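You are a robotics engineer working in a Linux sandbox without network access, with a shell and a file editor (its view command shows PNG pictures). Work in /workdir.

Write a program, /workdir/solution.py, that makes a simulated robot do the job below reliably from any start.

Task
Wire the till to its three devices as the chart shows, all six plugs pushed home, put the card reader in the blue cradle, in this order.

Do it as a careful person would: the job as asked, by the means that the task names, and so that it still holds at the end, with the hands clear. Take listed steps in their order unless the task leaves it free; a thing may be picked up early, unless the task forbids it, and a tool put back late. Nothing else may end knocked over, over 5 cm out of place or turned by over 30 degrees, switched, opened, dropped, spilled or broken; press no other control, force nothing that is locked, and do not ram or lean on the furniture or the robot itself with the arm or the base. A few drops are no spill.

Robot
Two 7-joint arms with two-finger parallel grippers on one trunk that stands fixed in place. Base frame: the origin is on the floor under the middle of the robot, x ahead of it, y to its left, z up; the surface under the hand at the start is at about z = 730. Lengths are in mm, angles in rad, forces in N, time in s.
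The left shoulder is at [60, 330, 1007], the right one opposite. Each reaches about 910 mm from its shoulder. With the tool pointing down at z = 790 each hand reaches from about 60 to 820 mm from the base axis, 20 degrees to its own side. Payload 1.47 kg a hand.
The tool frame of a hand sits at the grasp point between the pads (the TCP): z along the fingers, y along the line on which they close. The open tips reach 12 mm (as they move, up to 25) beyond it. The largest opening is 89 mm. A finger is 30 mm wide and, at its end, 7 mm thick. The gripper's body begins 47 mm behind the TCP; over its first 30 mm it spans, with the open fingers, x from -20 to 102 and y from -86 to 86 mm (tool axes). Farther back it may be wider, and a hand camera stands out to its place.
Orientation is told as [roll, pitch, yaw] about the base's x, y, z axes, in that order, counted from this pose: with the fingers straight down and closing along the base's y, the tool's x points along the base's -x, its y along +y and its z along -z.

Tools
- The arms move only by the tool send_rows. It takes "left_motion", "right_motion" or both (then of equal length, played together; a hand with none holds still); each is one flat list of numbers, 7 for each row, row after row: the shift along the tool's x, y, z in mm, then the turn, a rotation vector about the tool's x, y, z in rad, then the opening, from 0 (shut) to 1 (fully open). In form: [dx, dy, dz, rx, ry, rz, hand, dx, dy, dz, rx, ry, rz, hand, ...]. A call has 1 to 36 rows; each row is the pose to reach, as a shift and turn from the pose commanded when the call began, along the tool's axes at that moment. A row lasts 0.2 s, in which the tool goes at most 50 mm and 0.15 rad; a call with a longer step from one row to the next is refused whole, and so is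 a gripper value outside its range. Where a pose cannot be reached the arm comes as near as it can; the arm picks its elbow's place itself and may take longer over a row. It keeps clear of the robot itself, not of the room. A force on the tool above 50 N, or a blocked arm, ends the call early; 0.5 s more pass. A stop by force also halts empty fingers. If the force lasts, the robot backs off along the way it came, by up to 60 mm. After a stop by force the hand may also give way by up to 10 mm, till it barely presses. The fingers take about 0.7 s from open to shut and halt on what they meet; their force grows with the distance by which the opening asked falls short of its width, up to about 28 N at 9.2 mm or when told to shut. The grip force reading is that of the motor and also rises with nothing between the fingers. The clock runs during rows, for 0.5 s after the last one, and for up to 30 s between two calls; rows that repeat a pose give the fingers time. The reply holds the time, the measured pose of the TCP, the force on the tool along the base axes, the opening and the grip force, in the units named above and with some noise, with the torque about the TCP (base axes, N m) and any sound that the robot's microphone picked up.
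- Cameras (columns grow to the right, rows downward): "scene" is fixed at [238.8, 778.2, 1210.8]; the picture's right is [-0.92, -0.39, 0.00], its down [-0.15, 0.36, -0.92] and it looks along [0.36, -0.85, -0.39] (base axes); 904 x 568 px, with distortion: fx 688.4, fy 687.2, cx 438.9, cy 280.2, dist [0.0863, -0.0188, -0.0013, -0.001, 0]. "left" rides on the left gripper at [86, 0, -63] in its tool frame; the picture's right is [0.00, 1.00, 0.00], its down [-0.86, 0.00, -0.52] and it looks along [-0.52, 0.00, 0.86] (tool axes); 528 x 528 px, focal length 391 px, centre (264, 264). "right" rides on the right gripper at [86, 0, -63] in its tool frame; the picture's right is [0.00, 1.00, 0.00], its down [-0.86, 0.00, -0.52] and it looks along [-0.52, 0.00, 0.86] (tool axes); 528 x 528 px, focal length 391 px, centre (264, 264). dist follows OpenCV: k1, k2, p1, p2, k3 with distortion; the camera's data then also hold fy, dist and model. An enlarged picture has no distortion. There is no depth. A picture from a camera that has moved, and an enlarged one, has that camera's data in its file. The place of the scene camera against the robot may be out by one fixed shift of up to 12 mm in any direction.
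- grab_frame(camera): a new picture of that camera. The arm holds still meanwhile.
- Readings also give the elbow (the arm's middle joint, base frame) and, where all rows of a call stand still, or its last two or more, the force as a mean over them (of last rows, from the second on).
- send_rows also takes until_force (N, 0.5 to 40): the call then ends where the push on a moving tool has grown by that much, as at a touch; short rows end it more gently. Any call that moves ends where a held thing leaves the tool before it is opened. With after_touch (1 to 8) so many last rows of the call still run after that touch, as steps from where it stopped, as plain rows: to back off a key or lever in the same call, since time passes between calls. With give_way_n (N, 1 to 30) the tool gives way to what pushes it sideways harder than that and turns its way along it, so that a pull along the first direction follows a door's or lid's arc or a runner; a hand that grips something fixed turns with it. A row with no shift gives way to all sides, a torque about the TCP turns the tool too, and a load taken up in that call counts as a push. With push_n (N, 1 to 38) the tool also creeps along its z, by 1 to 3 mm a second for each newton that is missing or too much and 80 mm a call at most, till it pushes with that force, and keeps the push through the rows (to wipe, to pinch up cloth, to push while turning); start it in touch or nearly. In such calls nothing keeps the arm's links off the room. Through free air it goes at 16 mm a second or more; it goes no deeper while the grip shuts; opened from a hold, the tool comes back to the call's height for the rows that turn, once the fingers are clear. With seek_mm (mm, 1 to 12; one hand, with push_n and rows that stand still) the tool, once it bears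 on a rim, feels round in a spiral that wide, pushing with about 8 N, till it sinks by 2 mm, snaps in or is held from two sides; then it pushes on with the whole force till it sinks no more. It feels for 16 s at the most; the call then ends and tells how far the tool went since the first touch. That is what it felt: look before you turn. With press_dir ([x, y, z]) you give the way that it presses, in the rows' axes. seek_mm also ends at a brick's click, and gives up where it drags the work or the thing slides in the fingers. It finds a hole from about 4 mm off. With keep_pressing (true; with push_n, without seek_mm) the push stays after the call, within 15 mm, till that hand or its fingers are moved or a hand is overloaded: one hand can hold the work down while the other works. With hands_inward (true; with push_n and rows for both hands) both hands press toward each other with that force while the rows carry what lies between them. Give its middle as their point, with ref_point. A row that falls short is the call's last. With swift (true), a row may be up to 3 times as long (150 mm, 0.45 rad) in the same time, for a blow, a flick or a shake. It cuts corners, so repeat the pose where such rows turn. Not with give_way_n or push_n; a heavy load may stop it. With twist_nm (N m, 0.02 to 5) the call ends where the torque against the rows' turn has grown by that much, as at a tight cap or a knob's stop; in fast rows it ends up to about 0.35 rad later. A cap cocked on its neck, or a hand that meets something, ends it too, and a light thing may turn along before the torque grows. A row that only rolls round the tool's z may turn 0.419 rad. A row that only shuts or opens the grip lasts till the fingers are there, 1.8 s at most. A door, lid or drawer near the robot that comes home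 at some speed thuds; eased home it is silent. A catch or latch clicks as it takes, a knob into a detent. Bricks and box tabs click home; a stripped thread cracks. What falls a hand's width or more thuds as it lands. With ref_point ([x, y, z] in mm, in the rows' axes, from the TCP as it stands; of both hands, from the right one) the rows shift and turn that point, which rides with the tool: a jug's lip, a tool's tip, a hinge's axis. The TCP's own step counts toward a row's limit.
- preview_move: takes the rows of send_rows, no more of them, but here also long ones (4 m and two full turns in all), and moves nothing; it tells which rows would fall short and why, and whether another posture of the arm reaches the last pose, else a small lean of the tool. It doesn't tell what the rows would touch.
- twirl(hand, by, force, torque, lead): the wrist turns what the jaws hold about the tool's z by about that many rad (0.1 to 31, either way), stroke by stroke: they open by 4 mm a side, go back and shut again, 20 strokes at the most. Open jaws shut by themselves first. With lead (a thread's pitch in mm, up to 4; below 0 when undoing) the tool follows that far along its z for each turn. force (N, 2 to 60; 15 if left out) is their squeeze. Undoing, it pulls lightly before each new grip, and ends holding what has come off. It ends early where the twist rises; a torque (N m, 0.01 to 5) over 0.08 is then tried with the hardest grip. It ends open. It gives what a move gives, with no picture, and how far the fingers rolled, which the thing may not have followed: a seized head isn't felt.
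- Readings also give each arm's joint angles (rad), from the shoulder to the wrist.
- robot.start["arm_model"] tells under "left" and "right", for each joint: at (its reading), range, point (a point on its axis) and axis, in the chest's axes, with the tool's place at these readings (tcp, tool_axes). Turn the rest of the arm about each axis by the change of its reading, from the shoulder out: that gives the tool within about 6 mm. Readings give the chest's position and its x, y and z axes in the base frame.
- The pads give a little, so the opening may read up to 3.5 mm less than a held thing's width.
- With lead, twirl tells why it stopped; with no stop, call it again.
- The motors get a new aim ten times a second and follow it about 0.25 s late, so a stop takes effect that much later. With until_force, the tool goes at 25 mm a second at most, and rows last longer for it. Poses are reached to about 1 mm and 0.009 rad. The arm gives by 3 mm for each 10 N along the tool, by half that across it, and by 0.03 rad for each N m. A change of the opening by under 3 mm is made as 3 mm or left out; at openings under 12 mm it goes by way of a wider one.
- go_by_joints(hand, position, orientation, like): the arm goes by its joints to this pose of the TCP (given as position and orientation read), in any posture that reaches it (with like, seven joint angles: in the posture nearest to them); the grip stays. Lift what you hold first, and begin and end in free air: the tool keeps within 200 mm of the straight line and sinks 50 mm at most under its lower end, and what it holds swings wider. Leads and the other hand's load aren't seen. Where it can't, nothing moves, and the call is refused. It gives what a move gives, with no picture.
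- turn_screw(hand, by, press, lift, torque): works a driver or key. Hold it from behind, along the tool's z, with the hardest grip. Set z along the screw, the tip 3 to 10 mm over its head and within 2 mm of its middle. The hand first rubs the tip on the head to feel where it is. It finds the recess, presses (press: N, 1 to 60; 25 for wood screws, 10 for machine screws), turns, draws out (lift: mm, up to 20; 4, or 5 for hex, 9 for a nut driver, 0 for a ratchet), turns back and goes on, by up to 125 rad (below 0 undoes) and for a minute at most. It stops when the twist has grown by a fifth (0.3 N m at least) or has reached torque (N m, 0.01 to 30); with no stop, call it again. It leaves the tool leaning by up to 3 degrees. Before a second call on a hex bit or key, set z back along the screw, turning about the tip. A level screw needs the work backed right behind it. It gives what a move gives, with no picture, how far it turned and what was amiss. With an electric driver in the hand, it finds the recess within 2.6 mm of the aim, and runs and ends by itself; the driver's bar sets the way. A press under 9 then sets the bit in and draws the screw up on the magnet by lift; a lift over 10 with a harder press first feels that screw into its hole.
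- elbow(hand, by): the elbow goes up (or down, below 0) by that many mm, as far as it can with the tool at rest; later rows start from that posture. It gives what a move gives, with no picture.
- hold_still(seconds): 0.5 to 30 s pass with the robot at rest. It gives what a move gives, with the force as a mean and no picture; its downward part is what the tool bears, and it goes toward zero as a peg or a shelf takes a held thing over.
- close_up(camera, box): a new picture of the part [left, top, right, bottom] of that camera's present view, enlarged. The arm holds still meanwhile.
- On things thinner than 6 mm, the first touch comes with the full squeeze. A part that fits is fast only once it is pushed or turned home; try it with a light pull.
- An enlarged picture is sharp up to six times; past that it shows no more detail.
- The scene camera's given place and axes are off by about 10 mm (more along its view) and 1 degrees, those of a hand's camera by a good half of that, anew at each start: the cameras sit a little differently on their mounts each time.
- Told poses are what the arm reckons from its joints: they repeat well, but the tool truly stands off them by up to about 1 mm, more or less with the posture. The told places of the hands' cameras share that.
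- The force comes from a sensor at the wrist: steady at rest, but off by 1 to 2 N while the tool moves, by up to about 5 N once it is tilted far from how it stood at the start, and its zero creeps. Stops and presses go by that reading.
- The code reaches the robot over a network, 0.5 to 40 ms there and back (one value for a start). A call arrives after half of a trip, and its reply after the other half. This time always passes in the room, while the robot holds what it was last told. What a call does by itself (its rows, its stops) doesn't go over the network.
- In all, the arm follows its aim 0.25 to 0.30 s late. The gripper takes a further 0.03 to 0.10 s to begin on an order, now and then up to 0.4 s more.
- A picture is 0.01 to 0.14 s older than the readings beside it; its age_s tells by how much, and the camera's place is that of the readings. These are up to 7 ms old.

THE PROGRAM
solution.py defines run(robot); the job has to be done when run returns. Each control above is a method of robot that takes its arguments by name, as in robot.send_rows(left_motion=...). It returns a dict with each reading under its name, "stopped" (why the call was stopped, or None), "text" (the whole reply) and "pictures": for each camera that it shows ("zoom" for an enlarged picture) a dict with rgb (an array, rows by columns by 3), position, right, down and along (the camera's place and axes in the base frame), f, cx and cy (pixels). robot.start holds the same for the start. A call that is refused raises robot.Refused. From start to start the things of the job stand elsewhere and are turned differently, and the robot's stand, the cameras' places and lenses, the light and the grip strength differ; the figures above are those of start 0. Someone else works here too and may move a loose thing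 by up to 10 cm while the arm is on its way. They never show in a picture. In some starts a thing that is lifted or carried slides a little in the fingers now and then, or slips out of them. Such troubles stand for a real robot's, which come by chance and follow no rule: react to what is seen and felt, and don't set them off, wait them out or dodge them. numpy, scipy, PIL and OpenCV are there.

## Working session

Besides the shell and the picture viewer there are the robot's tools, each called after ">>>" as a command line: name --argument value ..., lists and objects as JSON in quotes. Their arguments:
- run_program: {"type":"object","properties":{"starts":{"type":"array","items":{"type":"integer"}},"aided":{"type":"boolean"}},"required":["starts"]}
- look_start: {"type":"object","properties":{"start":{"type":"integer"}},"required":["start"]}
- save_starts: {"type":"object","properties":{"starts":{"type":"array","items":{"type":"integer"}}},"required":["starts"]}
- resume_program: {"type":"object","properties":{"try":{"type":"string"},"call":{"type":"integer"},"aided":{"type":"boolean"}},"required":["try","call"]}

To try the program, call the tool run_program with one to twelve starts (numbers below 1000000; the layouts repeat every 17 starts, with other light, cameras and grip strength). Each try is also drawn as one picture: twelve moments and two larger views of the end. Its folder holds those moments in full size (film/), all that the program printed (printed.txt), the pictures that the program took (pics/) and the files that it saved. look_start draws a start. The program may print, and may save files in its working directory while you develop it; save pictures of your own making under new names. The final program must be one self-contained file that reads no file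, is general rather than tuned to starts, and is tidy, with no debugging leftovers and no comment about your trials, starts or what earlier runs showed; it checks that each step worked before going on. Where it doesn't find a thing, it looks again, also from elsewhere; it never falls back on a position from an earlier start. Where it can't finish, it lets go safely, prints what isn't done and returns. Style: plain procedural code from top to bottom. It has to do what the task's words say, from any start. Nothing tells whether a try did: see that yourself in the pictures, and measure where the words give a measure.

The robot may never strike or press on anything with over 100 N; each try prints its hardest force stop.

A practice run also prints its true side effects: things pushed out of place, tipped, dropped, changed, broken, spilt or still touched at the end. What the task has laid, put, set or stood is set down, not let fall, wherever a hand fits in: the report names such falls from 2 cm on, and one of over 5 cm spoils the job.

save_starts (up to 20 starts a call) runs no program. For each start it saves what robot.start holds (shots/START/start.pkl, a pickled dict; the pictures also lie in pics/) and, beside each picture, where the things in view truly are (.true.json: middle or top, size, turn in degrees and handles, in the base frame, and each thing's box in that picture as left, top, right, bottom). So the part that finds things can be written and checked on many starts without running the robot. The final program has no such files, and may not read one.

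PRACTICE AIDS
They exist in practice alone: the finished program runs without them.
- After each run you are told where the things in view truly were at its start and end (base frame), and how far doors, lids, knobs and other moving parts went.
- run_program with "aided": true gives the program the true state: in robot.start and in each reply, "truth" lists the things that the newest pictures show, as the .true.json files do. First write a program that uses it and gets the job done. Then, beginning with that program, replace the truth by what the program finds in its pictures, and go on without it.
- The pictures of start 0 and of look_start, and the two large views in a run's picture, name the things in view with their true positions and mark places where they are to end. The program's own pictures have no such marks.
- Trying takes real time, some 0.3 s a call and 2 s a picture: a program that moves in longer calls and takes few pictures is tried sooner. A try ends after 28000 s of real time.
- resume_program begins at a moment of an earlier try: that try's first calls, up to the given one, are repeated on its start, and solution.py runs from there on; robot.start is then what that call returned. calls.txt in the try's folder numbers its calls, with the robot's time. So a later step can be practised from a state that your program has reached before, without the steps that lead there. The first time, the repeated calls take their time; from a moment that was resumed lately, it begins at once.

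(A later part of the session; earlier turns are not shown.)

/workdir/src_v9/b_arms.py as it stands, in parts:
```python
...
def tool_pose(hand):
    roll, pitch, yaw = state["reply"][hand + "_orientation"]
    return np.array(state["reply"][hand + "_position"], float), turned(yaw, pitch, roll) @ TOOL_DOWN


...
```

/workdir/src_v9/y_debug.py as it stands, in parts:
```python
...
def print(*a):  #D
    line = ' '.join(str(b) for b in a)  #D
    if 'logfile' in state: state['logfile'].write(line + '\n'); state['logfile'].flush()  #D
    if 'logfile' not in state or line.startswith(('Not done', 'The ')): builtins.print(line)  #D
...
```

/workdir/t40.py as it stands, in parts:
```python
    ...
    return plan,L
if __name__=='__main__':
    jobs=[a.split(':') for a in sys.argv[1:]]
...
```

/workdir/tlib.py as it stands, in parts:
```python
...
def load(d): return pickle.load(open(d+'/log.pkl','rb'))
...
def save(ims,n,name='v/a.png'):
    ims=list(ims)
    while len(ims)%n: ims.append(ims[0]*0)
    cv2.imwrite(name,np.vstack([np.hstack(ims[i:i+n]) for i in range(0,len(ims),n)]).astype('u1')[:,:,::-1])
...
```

>>> run_program --starts '[204,205,206,207,208,209,210,211,212,213,214,215]'

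```text
start 204: the program ran to its end; ended at 698 s after 551 calls; force stops 0; side effects: none; picture: runs/022_start204/film.png
truly, at the start (base frame, mm): blue lead middle [467.0, 225.0, 733.0]; blue plug middle [561.0, 318.0, 737.0], turned -88.0 degrees; blue plug middle [566.0, 138.0, 737.0], turned -88.0 degrees; yellow lead middle [422.0, 53.0, 734.0]; yellow plug middle [501.0, 181.0, 738.0], turned -79.0 degrees; yellow plug middle [544.0, -35.0, 737.0], turned -79.0 degrees; red lead middle [442.0, -166.0, 733.0]; red plug middle [568.0, -125.0, 737.0], turned -115.0 degrees; red plug middle [491.0, -288.0, 737.0], turned -115.0 degrees; card reader middle [613.0, -397.0, 744.0], turned -63.0 degrees; blue cradle top [743.0, -165.0, 760.0], turned -90.0 degrees
truly, at the end (base frame, mm): blue lead middle [549.0, 233.0, 740.0]; blue plug middle [640.0, 340.0, 754.0], turned -90.0 degrees; blue plug middle [639.0, 125.0, 754.0], turned -90.0 degrees; yellow lead middle [552.0, -160.0, 740.0]; yellow plug middle [641.0, -25.0, 754.0], turned -90.0 degrees; yellow plug middle [641.0, -295.0, 754.0], turned -90.0 degrees; red lead middle [549.0, -58.0, 741.0]; red plug middle [640.0, 50.0, 754.0], turned -90.0 degrees; red plug middle [640.0, -165.0, 754.0], turned -90.0 degrees; card reader middle [741.0, -163.0, 774.0], turned -90.0 degrees; blue cradle top [743.0, -165.0, 760.0], turned -90.0 degrees; party balloon pack middle [547.0, -540.0, 787.0], turned -88.0 degrees; party whistle pack middle [547.0, -620.0, 787.0], turned -87.0 degrees; birthday candle pack middle [547.0, -700.0, 787.0], turned -94.0 degrees; party whistle pack middle [613.0, -540.0, 787.0], turned -88.0 degrees; birthday candle pack middle [613.0, -620.0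, 787.0], turned -87.0 degrees
The till is wired and the card reader lies in its cradle.

start 205: the program ran to its end; ended at 832 s after 628 calls; force stops 0; side effects: none; picture: runs/022_start205/film.png
truly, at the start (base frame, mm): blue lead middle [409.0, 279.0, 733.0]; blue plug middle [538.0, 309.0, 737.0], turned -120.0 degrees; blue plug middle [448.0, 153.0, 737.0], turned -120.0 degrees; yellow lead middle [546.0, 57.0, 733.0]; yellow plug middle [676.0, 131.0, 737.0], turned -108.0 degrees; yellow plug middle [609.0, -79.0, 737.0], turned -108.0 degrees; red lead middle [509.0, -243.0, 733.0]; red plug middle [618.0, -168.0, 737.0], turned -98.0 degrees; red plug middle [592.0, -346.0, 737.0], turned -98.0 degrees; card reader middle [585.0, -506.0, 744.0], turned 123.0 degrees; blue cradle top [743.0, -265.0, 760.0], turned -90.0 degrees; party balloon pack middle [547.0, -640.0, 787.0], turned -88.0 degrees
truly, at the end (base frame, mm): blue lead middle [549.0, 133.0, 741.0]; blue plug middle [639.0, 240.0, 754.0], turned -90.0 degrees; blue plug middle [639.0, 25.0, 754.0], turned -90.0 degrees; yellow lead middle [551.0, -259.0, 742.0]; yellow plug middle [641.0, -125.0, 754.0], turned -90.0 degrees; yellow plug middle [641.0, -395.0, 754.0], turned -90.0 degrees; red lead middle [549.0, -157.0, 740.0]; red plug middle [640.0, -50.0, 754.0], turned -90.0 degrees; red plug middle [640.0, -265.0, 754.0], turned -90.0 degrees; card reader middle [741.0, -265.0, 774.0], turned -90.0 degrees; blue cradle top [743.0, -265.0, 760.0], turned -90.0 degrees; party balloon pack middle [547.0, -640.0, 787.0], turned -88.0 degrees; party whistle pack middle [547.0, -720.0, 787.0], turned -87.0 degrees; party whistle pack middle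 [613.0, -640.0, 787.0], turned -88.0 degrees
The till is wired and the card reader lies in its cradle.

start 206: the program ran to its end; ended at 808 s after 628 calls; force stops 0; side effects: none; picture: runs/022_start206/film.png
truly, at the start (base frame, mm): blue lead middle [573.0, 341.0, 733.0]; blue plug middle [680.0, 419.0, 737.0], turned -97.0 degrees; blue plug middle [658.0, 240.0, 737.0], turned -97.0 degrees; yellow lead middle [449.0, -22.0, 733.0]; yellow plug middle [506.0, 116.0, 737.0], turned -70.0 degrees; yellow plug middle [583.0, -90.0, 737.0], turned -68.0 degrees; red lead middle [483.0, -87.0, 734.0]; red plug middle [569.0, 11.0, 737.0], turned -85.0 degrees; red plug middle [590.0, -167.0, 737.0], turned -85.0 degrees; card reader middle [579.0, -381.0, 744.0], turned -175.0 degrees; blue cradle top [743.0, -165.0, 760.0], turned -90.0 degrees
truly, at the end (base frame, mm): blue lead middle [549.0, 233.0, 740.0]; blue plug middle [639.0, 340.0, 754.0], turned -90.0 degrees; blue plug middle [639.0, 125.0, 754.0], turned -90.0 degrees; yellow plug middle [641.0, -25.0, 754.0], turned -90.0 degrees; red lead middle [549.0, -58.0, 740.0]; red plug middle [640.0, 50.0, 754.0], turned -90.0 degrees; card reader middle [742.0, -165.0, 774.0], turned -90.0 degrees; blue cradle top [743.0, -165.0, 760.0], turned -90.0 degrees; party balloon pack middle [547.0, -540.0, 787.0], turned -88.0 degrees; party whistle pack middle [547.0, -620.0, 787.0], turned -87.0 degrees; birthday candle pack middle [547.0, -700.0, 787.0], turned -94.0 degrees; party whistle pack middle [613.0, -540.0, 787.0], turned -88.0 degrees; birthday candle pack middle [613.0, -620.0, 787.0], turned -87.0 degrees; card tray middle [580.0, -620.0, 741.0],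 turned -90.0 degrees; party balloon pack middle [613.0, -700.0, 787.0], turned -94.0 degrees
The till is wired and the card reader lies in its cradle.

start 207: the program ran to its end; ended at 868 s after 665 calls; force stops 0; side effects: none; picture: runs/022_start207/film.png
truly, at the start (base frame, mm): blue lead middle [576.0, 265.0, 733.0]; blue plug middle [654.0, 372.0, 737.0], turned -79.0 degrees; blue plug middle [688.0, 195.0, 737.0], turned -79.0 degrees; yellow lead middle [536.0, -3.0, 733.0]; yellow plug middle [615.0, 124.0, 737.0], turned -79.0 degrees; yellow plug middle [656.0, -92.0, 737.0], turned -79.0 degrees; red lead middle [614.0, -173.0, 733.0]; red plug middle [754.0, -144.0, 737.0], turned -125.0 degrees; red plug middle [650.0, -291.0, 737.0], turned -125.0 degrees; card reader middle [654.0, -432.0, 744.0], turned 90.0 degrees; blue cradle top [793.0, -215.0, 760.0], turned -90.0 degrees
truly, at the end (base frame, mm): blue lead middle [599.0, 183.0, 740.0]; blue plug middle [689.0, 290.0, 754.0], turned -90.0 degrees; blue plug middle [689.0, 75.0, 754.0], turned -90.0 degrees; yellow lead middle [601.0, -210.0, 742.0]; yellow plug middle [691.0, -75.0, 753.0], turned -90.0 degrees; yellow plug middle [691.0, -345.0, 754.0], turned -90.0 degrees; red lead middle [599.0, -120.0, 741.0]; red plug middle [690.0, 0.0, 754.0], turned -90.0 degrees; red plug middle [690.0, -215.0, 754.0], turned -90.0 degrees; card reader middle [791.0, -216.0, 774.0], turned -90.0 degrees; blue cradle top [793.0, -215.0, 760.0], turned -90.0 degrees; tomato price ticket middle [529.0, 625.0, 757.0], turned -90.0 degrees; party balloon pack middle [597.0, -590.0, 787.0], turned -88.0 degrees; breadcrumb price ticket middle [529.0, 700.0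, 757.0], turned -90.0 degrees; ticket holder middle [530.0, 700.0, 738.0], turned -90.0 degrees; party whistle pack middle [597.0, -670.0, 787.0], turned -87.0 degrees
The till is wired and the card reader lies in its cradle.

start 208: the program ran to its end; ended at 846 s after 631 calls; force stops 0; side effects: none; picture: runs/022_start208/film.png
truly, at the start (base frame, mm): blue lead middle [467.0, 110.0, 734.0]; blue plug middle [499.0, 239.0, 737.0], turned -56.0 degrees; blue plug middle [597.0, 88.0, 737.0], turned -57.0 degrees; yellow lead middle [518.0, 62.0, 733.0]; yellow plug middle [622.0, 170.0, 737.0], turned -91.0 degrees; yellow plug middle [619.0, -50.0, 737.0], turned -92.0 degrees; red lead middle [535.0, -360.0, 733.0]; red plug middle [604.0, -247.0, 737.0], turned -74.0 degrees; red plug middle [653.0, -420.0, 737.0], turned -74.0 degrees; card reader middle [563.0, -409.0, 747.0], turned 165.0 degrees; blue cradle top [743.0, -215.0, 760.0], turned -90.0 degrees
truly, at the end (base frame, mm): blue lead middle [549.0, 183.0, 740.0]; blue plug middle [639.0, 290.0, 754.0], turned -90.0 degrees; blue plug middle [639.0, 75.0, 754.0], turned -90.0 degrees; yellow lead middle [551.0, -209.0, 742.0]; yellow plug middle [641.0, -345.0, 754.0], turned -90.0 degrees; red lead middle [549.0, -108.0, 741.0]; red plug middle [640.0, 0.0, 754.0], turned -90.0 degrees; card reader middle [740.0, -217.0, 774.0], turned -90.0 degrees; party balloon pack middle [547.0, -590.0, 787.0], turned -88.0 degrees; party whistle pack middle [547.0, -670.0, 787.0], turned -87.0 degrees; party whistle pack middle [613.0, -590.0, 787.0], turned -88.0 degrees; birthday candle pack middle [547.0, -750.0, 787.0], turned -94.0 degrees; birthday candle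 pack middle [613.0, -670.0, 787.0], turned -87.0 degrees; card tray middle [580.0, -670.0, 741.0], turned -90.0 degrees
The till is wired and the card reader lies in its cradle.

start 209: the program ran to its end; ended at 808 s after 625 calls; force stops 0; side effects: none; picture: runs/022_start209/film.png
truly, at the start (base frame, mm): blue lead middle [488.0, 331.0, 733.0]; blue plug middle [538.0, 454.0, 737.0], turned -65.0 degrees; blue plug middle [613.0, 290.0, 737.0], turned -65.0 degrees; yellow lead middle [466.0, -38.0, 734.0]; yellow plug middle [584.0, 55.0, 737.0], turned -99.0 degrees; yellow plug middle [550.0, -162.0, 738.0], turned -99.0 degrees; red lead middle [508.0, -152.0, 733.0]; red plug middle [624.0, -88.0, 737.0], turned -104.0 degrees; red plug middle [580.0, -263.0, 737.0], turned -104.0 degrees; card reader middle [530.0, -371.0, 744.0], turned -179.0 degrees; blue cradle top [743.0, -165.0, 760.0], turned -90.0 degrees
truly, at the end (base frame, mm): blue lead middle [549.0, 233.0, 741.0]; blue plug middle [639.0, 340.0, 754.0], turned -90.0 degrees; blue plug middle [639.0, 125.0, 754.0], turned -90.0 degrees; yellow lead middle [551.0, -159.0, 742.0]; yellow plug middle [642.0, -295.0, 754.0], turned -90.0 degrees; red lead middle [549.0, -58.0, 740.0]; red plug middle [640.0, 50.0, 754.0], turned -90.0 degrees; card reader middle [742.0, -165.0, 774.0], turned -90.0 degrees; blue cradle top [743.0, -165.0, 760.0], turned -90.0 degrees; party balloon pack middle [547.0, -540.0, 787.0], turned -88.0 degrees; party whistle pack middle [547.0, -620.0, 787.0], turned -87.0 degrees; birthday candle pack middle [547.0, -700.0, 787.0], turned -94.0 degrees; party whistle pack middle [613.0, -540.0, 787.0], turned -88.0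 degrees; birthday candle pack middle [613.0, -620.0, 787.0], turned -87.0 degrees; card tray middle [580.0, -620.0, 741.0], turned -90.0 degrees; party balloon pack middle [613.0, -700.0, 787.0], turned -94.0 degrees
The till is wired and the card reader lies in its cradle.

start 210: the program ran to its end; ended at 787 s after 577 calls; force stops 0; side effects: none; picture: runs/022_start210/film.png
truly, at the start (base frame, mm): blue lead middle [452.0, 562.0, 733.0]; blue plug middle [580.0, 595.0, 737.0], turned -118.0 degrees; blue plug middle [494.0, 437.0, 737.0], turned -118.0 degrees; yellow lead middle [386.0, 138.0, 730.0]; yellow plug middle [440.0, 278.0, 737.0], turned -69.0 degrees; yellow plug middle [520.0, 73.0, 737.0], turned -69.0 degrees; red lead middle [528.0, -6.0, 734.0]; red plug middle [633.0, 87.0, 737.0], turned -94.0 degrees; red plug middle [621.0, -93.0, 737.0], turned -94.0 degrees; card reader middle [594.0, -213.0, 744.0], turned 76.0 degrees; blue cradle top [743.0, 35.0, 760.0], turned -90.0 degrees
truly, at the end (base frame, mm): blue lead middle [549.0, 433.0, 741.0]; blue plug middle [639.0, 540.0, 754.0], turned -90.0 degrees; blue plug middle [639.0, 325.0, 754.0], turned -90.0 degrees; yellow lead middle [550.0, 43.0, 743.0]; yellow plug middle [641.0, 175.0, 754.0], turned -90.0 degrees; yellow plug middle [641.0, -95.0, 754.0], turned -90.0 degrees; red lead middle [547.0, 135.0, 742.0]; red plug middle [639.0, 249.0, 754.0], turned -88.0 degrees; red plug middle [640.0, 35.0, 754.0], turned -90.0 degrees; card reader middle [739.0, 32.0, 774.0], turned 90.0 degrees; blue cradle top [743.0, 35.0, 760.0], turned -90.0 degrees; birthday candle pack middle [547.0, -500.0, 787.0], turned -94.0 degrees; party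 whistle pack middle [547.0, -420.0, 787.0], turned -87.0 degrees; party balloon pack middle [547.0, -340.0, 787.0], turned -88.0 degrees; party balloon pack middle [613.0, -500.0, 787.0], turned -94.0 degrees; birthday candle pack middle [613.0, -420.0, 787.0], turned -87.0 degrees
The till is wired and the card reader lies in its cradle.

start 211: the program ran to its end; ended at 808 s after 626 calls; force stops 0; side effects: none; picture: runs/022_start211/film.png
truly, at the start (base frame, mm): blue lead middle [562.0, 333.0, 733.0]; blue plug middle [661.0, 421.0, 737.0], turned -91.0 degrees; blue plug middle [657.0, 241.0, 737.0], turned -91.0 degrees; yellow lead middle [512.0, 34.0, 733.0]; yellow plug middle [579.0, 168.0, 737.0], turned -74.0 degrees; yellow plug middle [641.0, -43.0, 737.0], turned -74.0 degrees; red lead middle [562.0, -226.0, 733.0]; red plug middle [661.0, -138.0, 737.0], turned -92.0 degrees; red plug middle [656.0, -318.0, 737.0], turned -92.0 degrees; card reader middle [552.0, -427.0, 744.0], turned 168.0 degrees; blue cradle top [793.0, -215.0, 760.0], turned -90.0 degrees
truly, at the end (base frame, mm): blue lead middle [599.0, 183.0, 741.0]; blue plug middle [689.0, 290.0, 754.0], turned -90.0 degrees; blue plug middle [689.0, 75.0, 754.0], turned -90.0 degrees; yellow lead middle [601.0, -209.0, 742.0]; yellow plug middle [691.0, -75.0, 754.0], turned -90.0 degrees; yellow plug middle [691.0, -345.0, 754.0], turned -90.0 degrees; red lead middle [599.0, -108.0, 740.0]; red plug middle [690.0, 0.0, 754.0], turned -90.0 degrees; red plug middle [690.0, -215.0, 754.0], turned -90.0 degrees; card reader middle [790.0, -215.0, 774.0], turned -90.0 degrees; blue cradle top [793.0, -215.0, 760.0], turned -90.0 degrees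; tomato price ticket middle [529.0, 625.0, 757.0], turned -90.0 degrees; party balloon pack middle [597.0, -590.0, 787.0], turned -88.0 degrees; breadcrumb price ticket middle [529.0, 700.0, 757.0], turned -90.0 degrees; party whistle pack middle [597.0, -670.0, 787.0], turned -87.0 degrees; ticket holder middle [530.0, 700.0, 738.0], turned -90.0 degrees
The till is wired and the card reader lies in its cradle.

start 212: the program ran to its end; ended at 821 s after 632 calls; force stops 0; side effects: none; picture: runs/022_start212/film.png
truly, at the start (base frame, mm): blue lead middle [438.0, 355.0, 733.0]; blue plug middle [532.0, 448.0, 737.0], turned -88.0 degrees; blue plug middle [537.0, 268.0, 737.0], turned -88.0 degrees; yellow lead middle [445.0, 15.0, 733.0]; yellow plug middle [567.0, 104.0, 737.0], turned -101.0 degrees; yellow plug middle [524.0, -112.0, 737.0], turned -101.0 degrees; red lead middle [444.0, -118.0, 734.0]; red plug middle [502.0, -1.0, 737.0], turned -71.0 degrees; red plug middle [567.0, -170.0, 737.0], turned -69.0 degrees; card reader middle [545.0, -368.0, 744.0], turned 55.0 degrees; blue cradle top [743.0, -165.0, 760.0], turned -90.0 degrees
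truly, at the end (base frame, mm): blue lead middle [549.0, 233.0, 741.0]; blue plug middle [639.0, 340.0, 754.0], turned -90.0 degrees; blue plug middle [639.0, 125.0, 754.0], turned -90.0 degrees; yellow lead middle [551.0, -159.0, 742.0]; yellow plug middle [641.0, -25.0, 754.0], turned -90.0 degrees; yellow plug middle [641.0, -295.0, 754.0], turned -90.0 degrees; red lead middle [549.0, -58.0, 741.0]; red plug middle [640.0, 50.0, 754.0], turned -90.0 degrees; red plug middle [640.0, -165.0, 754.0], turned -90.0 degrees; card reader middle [744.0, -164.0, 774.0], turned -90.0 degrees; blue cradle top [743.0, -165.0, 760.0], turned -90.0 degrees; party balloon pack middle [547.0, -540.0, 787.0], turned -88.0 degrees; tomato price ticket middle [479.0, 675.0, 757.0], turned -90.0 degrees; party whistle pack middle [547.0, -620.0, 787.0], turned -87.0 degrees; birthday candle pack middle [547.0, -700.0, 787.0], turned -94.0 degrees; party whistle pack middle [613.0, -540.0, 787.0], turned -88.0 degrees
The till is wired and the card reader lies in its cradle.

start 213: the program ran to its end; ended at 715 s after 563 calls; force stops 0; side effects: none; picture: runs/022_start213/film.png
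truly, at the start (base frame, mm): blue lead middle [535.0, 360.0, 733.0]; blue plug middle [589.0, 481.0, 737.0], turned -67.0 degrees; blue plug middle [660.0, 316.0, 737.0], turned -67.0 degrees; yellow lead middle [439.0, 51.0, 733.0]; yellow plug middle [537.0, 165.0, 737.0], turned -87.0 degrees; yellow plug middle [545.0, -55.0, 737.0], turned -87.0 degrees; red lead middle [407.0, -46.0, 734.0]; red plug middle [505.0, 37.0, 737.0], turned -97.0 degrees; red plug middle [502.0, -145.0, 737.0], turned -94.0 degrees; card reader middle [482.0, -304.0, 744.0], turned 94.0 degrees; blue cradle top [743.0, -65.0, 760.0], turned -90.0 degrees; party balloon pack middle [547.0, -440.0, 787.0], turned -88.0 degrees; party whistle pack middle [613.0, -440.0, 787.0], turned -88.0 degrees
truly, at the end (base frame, mm): blue lead middle [549.0, 333.0, 740.0]; blue plug middle [639.0, 440.0, 754.0], turned -90.0 degrees; blue plug middle [639.0, 225.0, 754.0], turned -90.0 degrees; yellow lead middle [552.0, -61.0, 740.0]; yellow plug middle [641.0, 75.0, 754.0], turned -90.0 degrees; yellow plug middle [641.0, -195.0, 754.0], turned -90.0 degrees; red lead middle [549.0, 42.0, 741.0]; red plug middle [640.0, 150.0, 754.0], turned -90.0 degrees; red plug middle [640.0, -65.0, 754.0], turned -90.0 degrees; card reader middle [741.0, -63.0, 774.0], turned -90.0 degrees; blue cradle top [743.0, -65.0, 760.0], turned -90.0 degrees; party whistle pack middle [547.0, -520.0, 787.0], turned -87.0 degrees; party balloon pack middle [547.0, -440.0, 787.0], turned -88.0 degrees; birthday candle pack middle [547.0, -600.0, 787.0], turned -94.0 degrees; birthday candle pack middle [613.0, -520.0, 787.0], turned -87.0 degrees; card tray middle [580.0, -520.0, 741.0], turned -90.0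 degrees
The till is wired and the card reader lies in its cradle.

start 214: the program ran to its end; ended at 858 s after 653 calls; force stops 0; side effects: none; picture: runs/022_start214/film.png
truly, at the start (base frame, mm): blue lead middle [443.0, 329.0, 733.0]; blue plug middle [526.0, 433.0, 737.0], turned -81.0 degrees; blue plug middle [553.0, 255.0, 737.0], turned -81.0 degrees; yellow lead middle [433.0, 34.0, 733.0]; yellow plug middle [489.0, 173.0, 737.0], turned -69.0 degrees; yellow plug middle [567.0, -33.0, 737.0], turned -69.0 degrees; red lead middle [552.0, -213.0, 733.0]; red plug middle [580.0, -88.0, 737.0], turned -53.0 degrees; red plug middle [689.0, -231.0, 737.0], turned -53.0 degrees; card reader middle [599.0, -381.0, 744.0], turned 144.0 degrees; blue cradle top [743.0, -165.0, 760.0], turned -90.0 degrees; party whistle pack middle [547.0, -620.0, 787.0], turned -87.0 degrees; party balloon pack middle [547.0, -540.0, 787.0], turned -88.0 degrees; birthday candle pack middle [547.0, -700.0, 787.0], turned -94.0 degrees; birthday candle pack middle [613.0, -620.0, 787.0], turned -87.0 degrees; party whistle pack middle [613.0, -540.0, 787.0], turned -88.0 degrees
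truly, at the end (base frame, mm): blue lead middle [549.0, 233.0, 740.0]; blue plug middle [639.0, 340.0, 754.0], turned -90.0 degrees; blue plug middle [639.0, 125.0, 754.0], turned -90.0 degrees; yellow lead middle [551.0, -160.0, 742.0]; yellow plug middle [641.0, -25.0, 754.0], turned -90.0 degrees; yellow plug middle [641.0, -295.0, 754.0], turned -90.0 degrees; red lead middle [548.0, -52.0, 740.0]; red plug middle [640.0, 50.0, 754.0], turned -90.0 degrees; red plug middle [640.0, -165.0, 754.0], turned -90.0 degrees; card reader middle [742.0, -165.0, 774.0], turned -90.0 degrees; blue cradle top [743.0, -165.0, 760.0], turned -90.0 degrees; party balloon pack middle [547.0, -540.0, 787.0], turned -88.0 degrees; tomato price ticket middle [479.0, 675.0, 757.0], turned -90.0 degrees; party whistle pack middle [547.0, -620.0, 787.0], turned -87.0 degrees; birthday candle pack middle [547.0, -700.0, 787.0], turned -94.0 degrees; party whistle pack middle [613.0, -540.0, 787.0], turned -88.0 degrees
The till is wired and the card reader lies in its cradle.

start 215: the program ran to its end; ended at 857 s after 657 calls; force stops 0; side effects: none; picture: runs/022_start215/film.png
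truly, at the start (base frame, mm): blue lead middle [653.0, 305.0, 733.0]; blue plug middle [744.0, 209.0, 737.0], turned -94.0 degrees; yellow lead middle [508.0, 29.0, 733.0]; yellow plug middle [635.0, 108.0, 737.0], turned -105.0 degrees; yellow plug middle [577.0, -104.0, 737.0], turned -105.0 degrees; red lead middle [570.0, -352.0, 733.0]; red plug middle [650.0, -247.0, 737.0], turned -80.0 degrees; red plug middle [680.0, -424.0, 737.0], turned -80.0 degrees; card reader middle [571.0, -388.0, 747.0], turned -96.0 degrees; blue cradle top [793.0, -215.0, 760.0], turned -90.0 degrees; tomato price ticket middle [529.0, 625.0, 757.0], turned -90.0 degrees; breadcrumb price ticket middle [529.0, 700.0, 757.0], turned -90.0 degrees; ticket holder middle [530.0, 700.0, 738.0], turned -90.0 degrees; shelf divider middle [695.0, 676.0, 762.0], turned -90.0 degrees; shelf divider middle [695.0, 712.0, 762.0], turned -90.0 degrees; divider holder middle [695.0, 730.0, 739.0], turned -90.0 degrees
truly, at the end (base frame, mm): blue lead middle [599.0, 183.0, 740.0]; blue plug middle [689.0, 290.0, 754.0], turned -90.0 degrees; blue plug middle [689.0, 75.0, 754.0], turned -90.0 degrees; yellow lead middle [601.0, -210.0, 742.0]; yellow plug middle [691.0, -75.0, 754.0], turned -90.0 degrees; yellow plug middle [691.0, -345.0, 754.0], turned -90.0 degrees; red lead middle [599.0, -108.0, 740.0]; red plug middle [690.0, 0.0, 754.0], turned -90.0 degrees; red plug middle [690.0, -215.0, 754.0], turned -90.0 degrees; card reader middle [795.0, -213.0, 774.0], turned 90.0 degrees; blue cradle top [793.0, -215.0, 760.0], turned -90.0 degrees; tomato price ticket middle [529.0, 625.0, 757.0], turned -90.0 degrees; party balloon pack middle [597.0, -590.0, 787.0], turned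 -88.0 degrees; breadcrumb price ticket middle [529.0, 700.0, 757.0], turned -90.0 degrees; ticket holder middle [530.0, 700.0, 738.0], turned -90.0 degrees; party whistle pack middle [597.0, -670.0, 787.0], turned -87.0 degrees
The till is wired and the card reader lies in its cradle.
```

```bash
cd /workdir && ls runs/022_start210 runs/022_start210/film && ls runs/022_start210/pics | tail -20 && tail -30 runs/022_start210/calls.txt | cut -c1-200
```

```text
runs/022_start210:
calls.txt
film
film.png
pics
printed.txt
solution.py

runs/022_start210/film:
00_0s.png
01_34s.png
02_64s.png
03_106s.png
04_138s.png
05_195s.png
06_241s.png
07_342s.png
08_425s.png
09_584s.png
10_684s.png
11_787s.png
574_left.json
574_left.png
578_left.json
578_left.png
582_left.json
582_left.png
589_left.json
589_left.png
595_left.json
595_left.png
599_left.json
599_left.png
610_left.json
610_left.png
616_left.json
616_left.png
620_left.json
620_left.png
626_right.json
626_right.png
548 744.1 s hold_still
549 744.2 s grab_frame
550 745.3 s send_rows
551 746.7 s send_rows
552 748.7 s send_rows
553 749.7 s send_rows
554 751.1 s send_rows
555 752.9 s send_rows
556 754.9 s send_rows
557 755.8 s go_by_joints
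558 757.4 s send_rows
559 758.4 s hold_still
560 758.5 s grab_frame
561 759.5 s send_rows
562 767.1 s go_by_joints
563 767.9 s send_rows
564 768.9 s hold_still
565 768.9 s grab_frame
566 775.8 s go_by_joints
567 776.6 s send_rows
568 777.6 s hold_still
569 777.6 s grab_frame
570 779.2 s go_by_joints
571 780.0 s send_rows
572 781.8 s go_by_joints
573 782.6 s send_rows
574 783.6 s hold_still
575 783.7 s grab_frame
576 786.6 s go_by_joints
577 787.4 s send_rows
```

View /workdir/runs/022_start210/film.png

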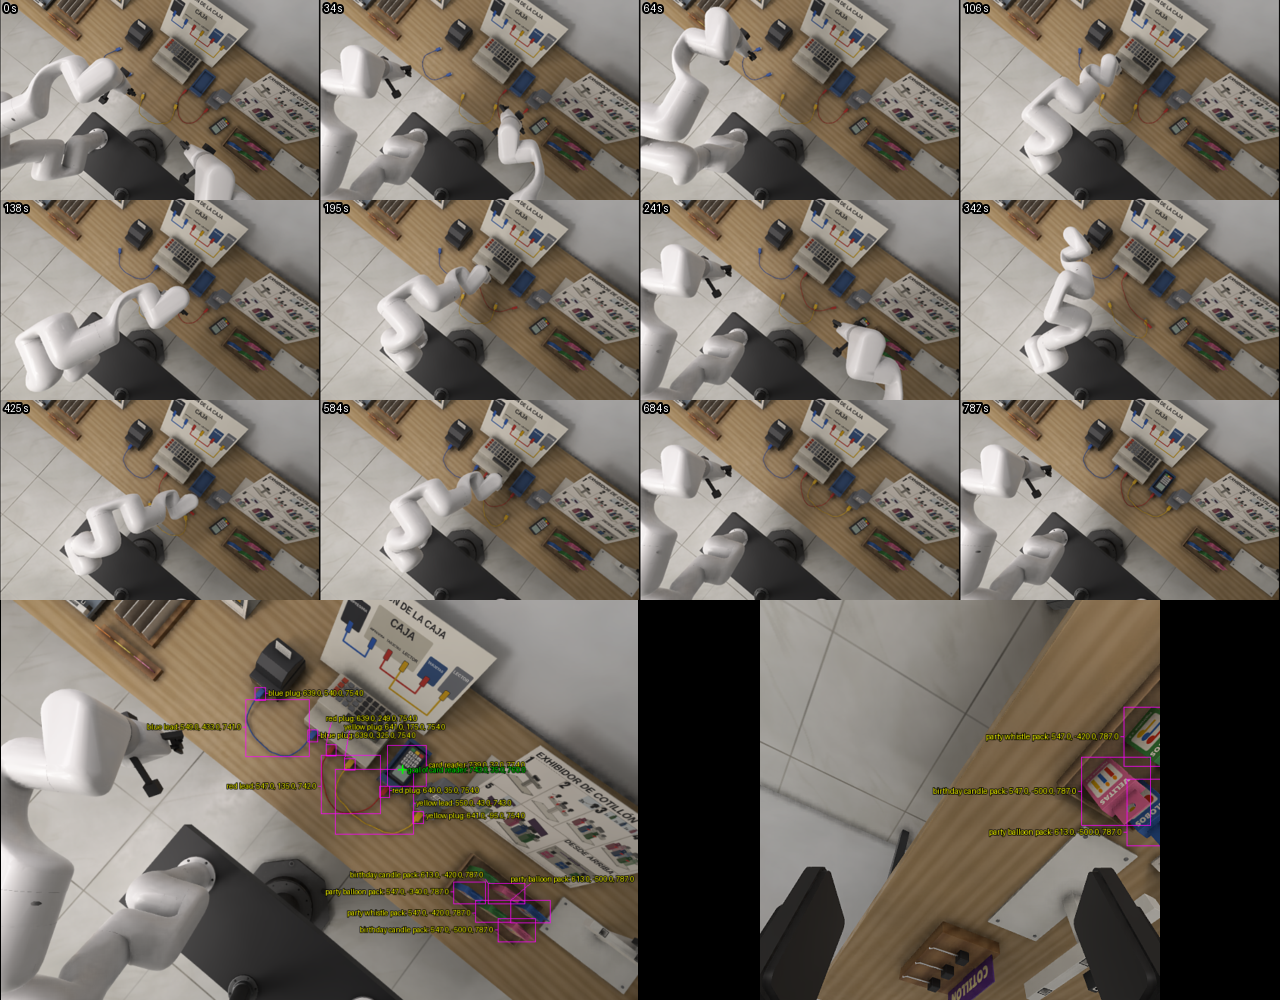

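```bash
cd /workdir && cat > crop_at.py <<'EOF'
import sys,glob,json,os
import numpy as np,cv2
from PIL import Image
def crops(folder,pt,half=40,size=240,maxn=24):
    out=[]
    for j in sorted(glob.glob(folder+'/pics/*.json')):
        if 'true' in j: continue
        d=json.load(open(j))
        c=d.get('camera',d)
        if not isinstance(c,dict): c=d
        try:
            P=np.array(c['position']);R=np.array([c['right'],c['down'],c['along']]);f=c['f'];cx,cy=c['cx'],c['cy']
        except KeyError:
            continue
        q=R@(np.array(pt)-P)
        if q[2]<50: continue
        u,v=cx+f*q[0]/q[2],cy+f*q[1]/q[2]
        im=np.array(Image.open(j[:-5]+'.png').convert('RGB'))
        if not(10<u<im.shape[1]-10 and 10<v<im.shape[0]-10): continue
        s=f/q[2]*half*2/size
        M=np.array([[s,0,u-s*size/2],[0,s,v-s*size/2]])
        cr=cv2.warpAffine(im,M,(size,size),flags=cv2.INTER_CUBIC|cv2.WARP_INVERSE_MAP)
        cv2.putText(cr,os.path.basename(j)[:-5],(3,14),0,0.5,(255,255,255),1)
        out.append(cr)
    return out
def sheet(out,path,cols=6):
    while len(out)%cols: out.append(np.zeros_like(out[0]))
    Image.fromarray(np.vstack([np.hstack(out[i:i+cols]) for i in range(0,len(out),cols)])).save(path,quality=90)
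if __name__=='__main__':
    o=crops('runs/'+sys.argv[1],[float(x) for x in sys.argv[2].split(',')])
    print(len(o)); sheet(o[-int(sys.argv[3]):] if len(sys.argv)>3 else o,'m.jpg')
EOF
cat runs/022_start210/pics/620_left.json | head -c 600; python crop_at.py 022_start210 640,250,754 24
```

```text
{"position": [398.5, 126.1, 1107.2], "right": [-0.0018, 1.0, -0.0043], "down": [0.8549, 0.0038, 0.5188], "along": [0.5188, -0.0027, -0.8549], "f": 391.0, "cx": 264.0, "cy": 264.0, "age_s": 0.112}35
```

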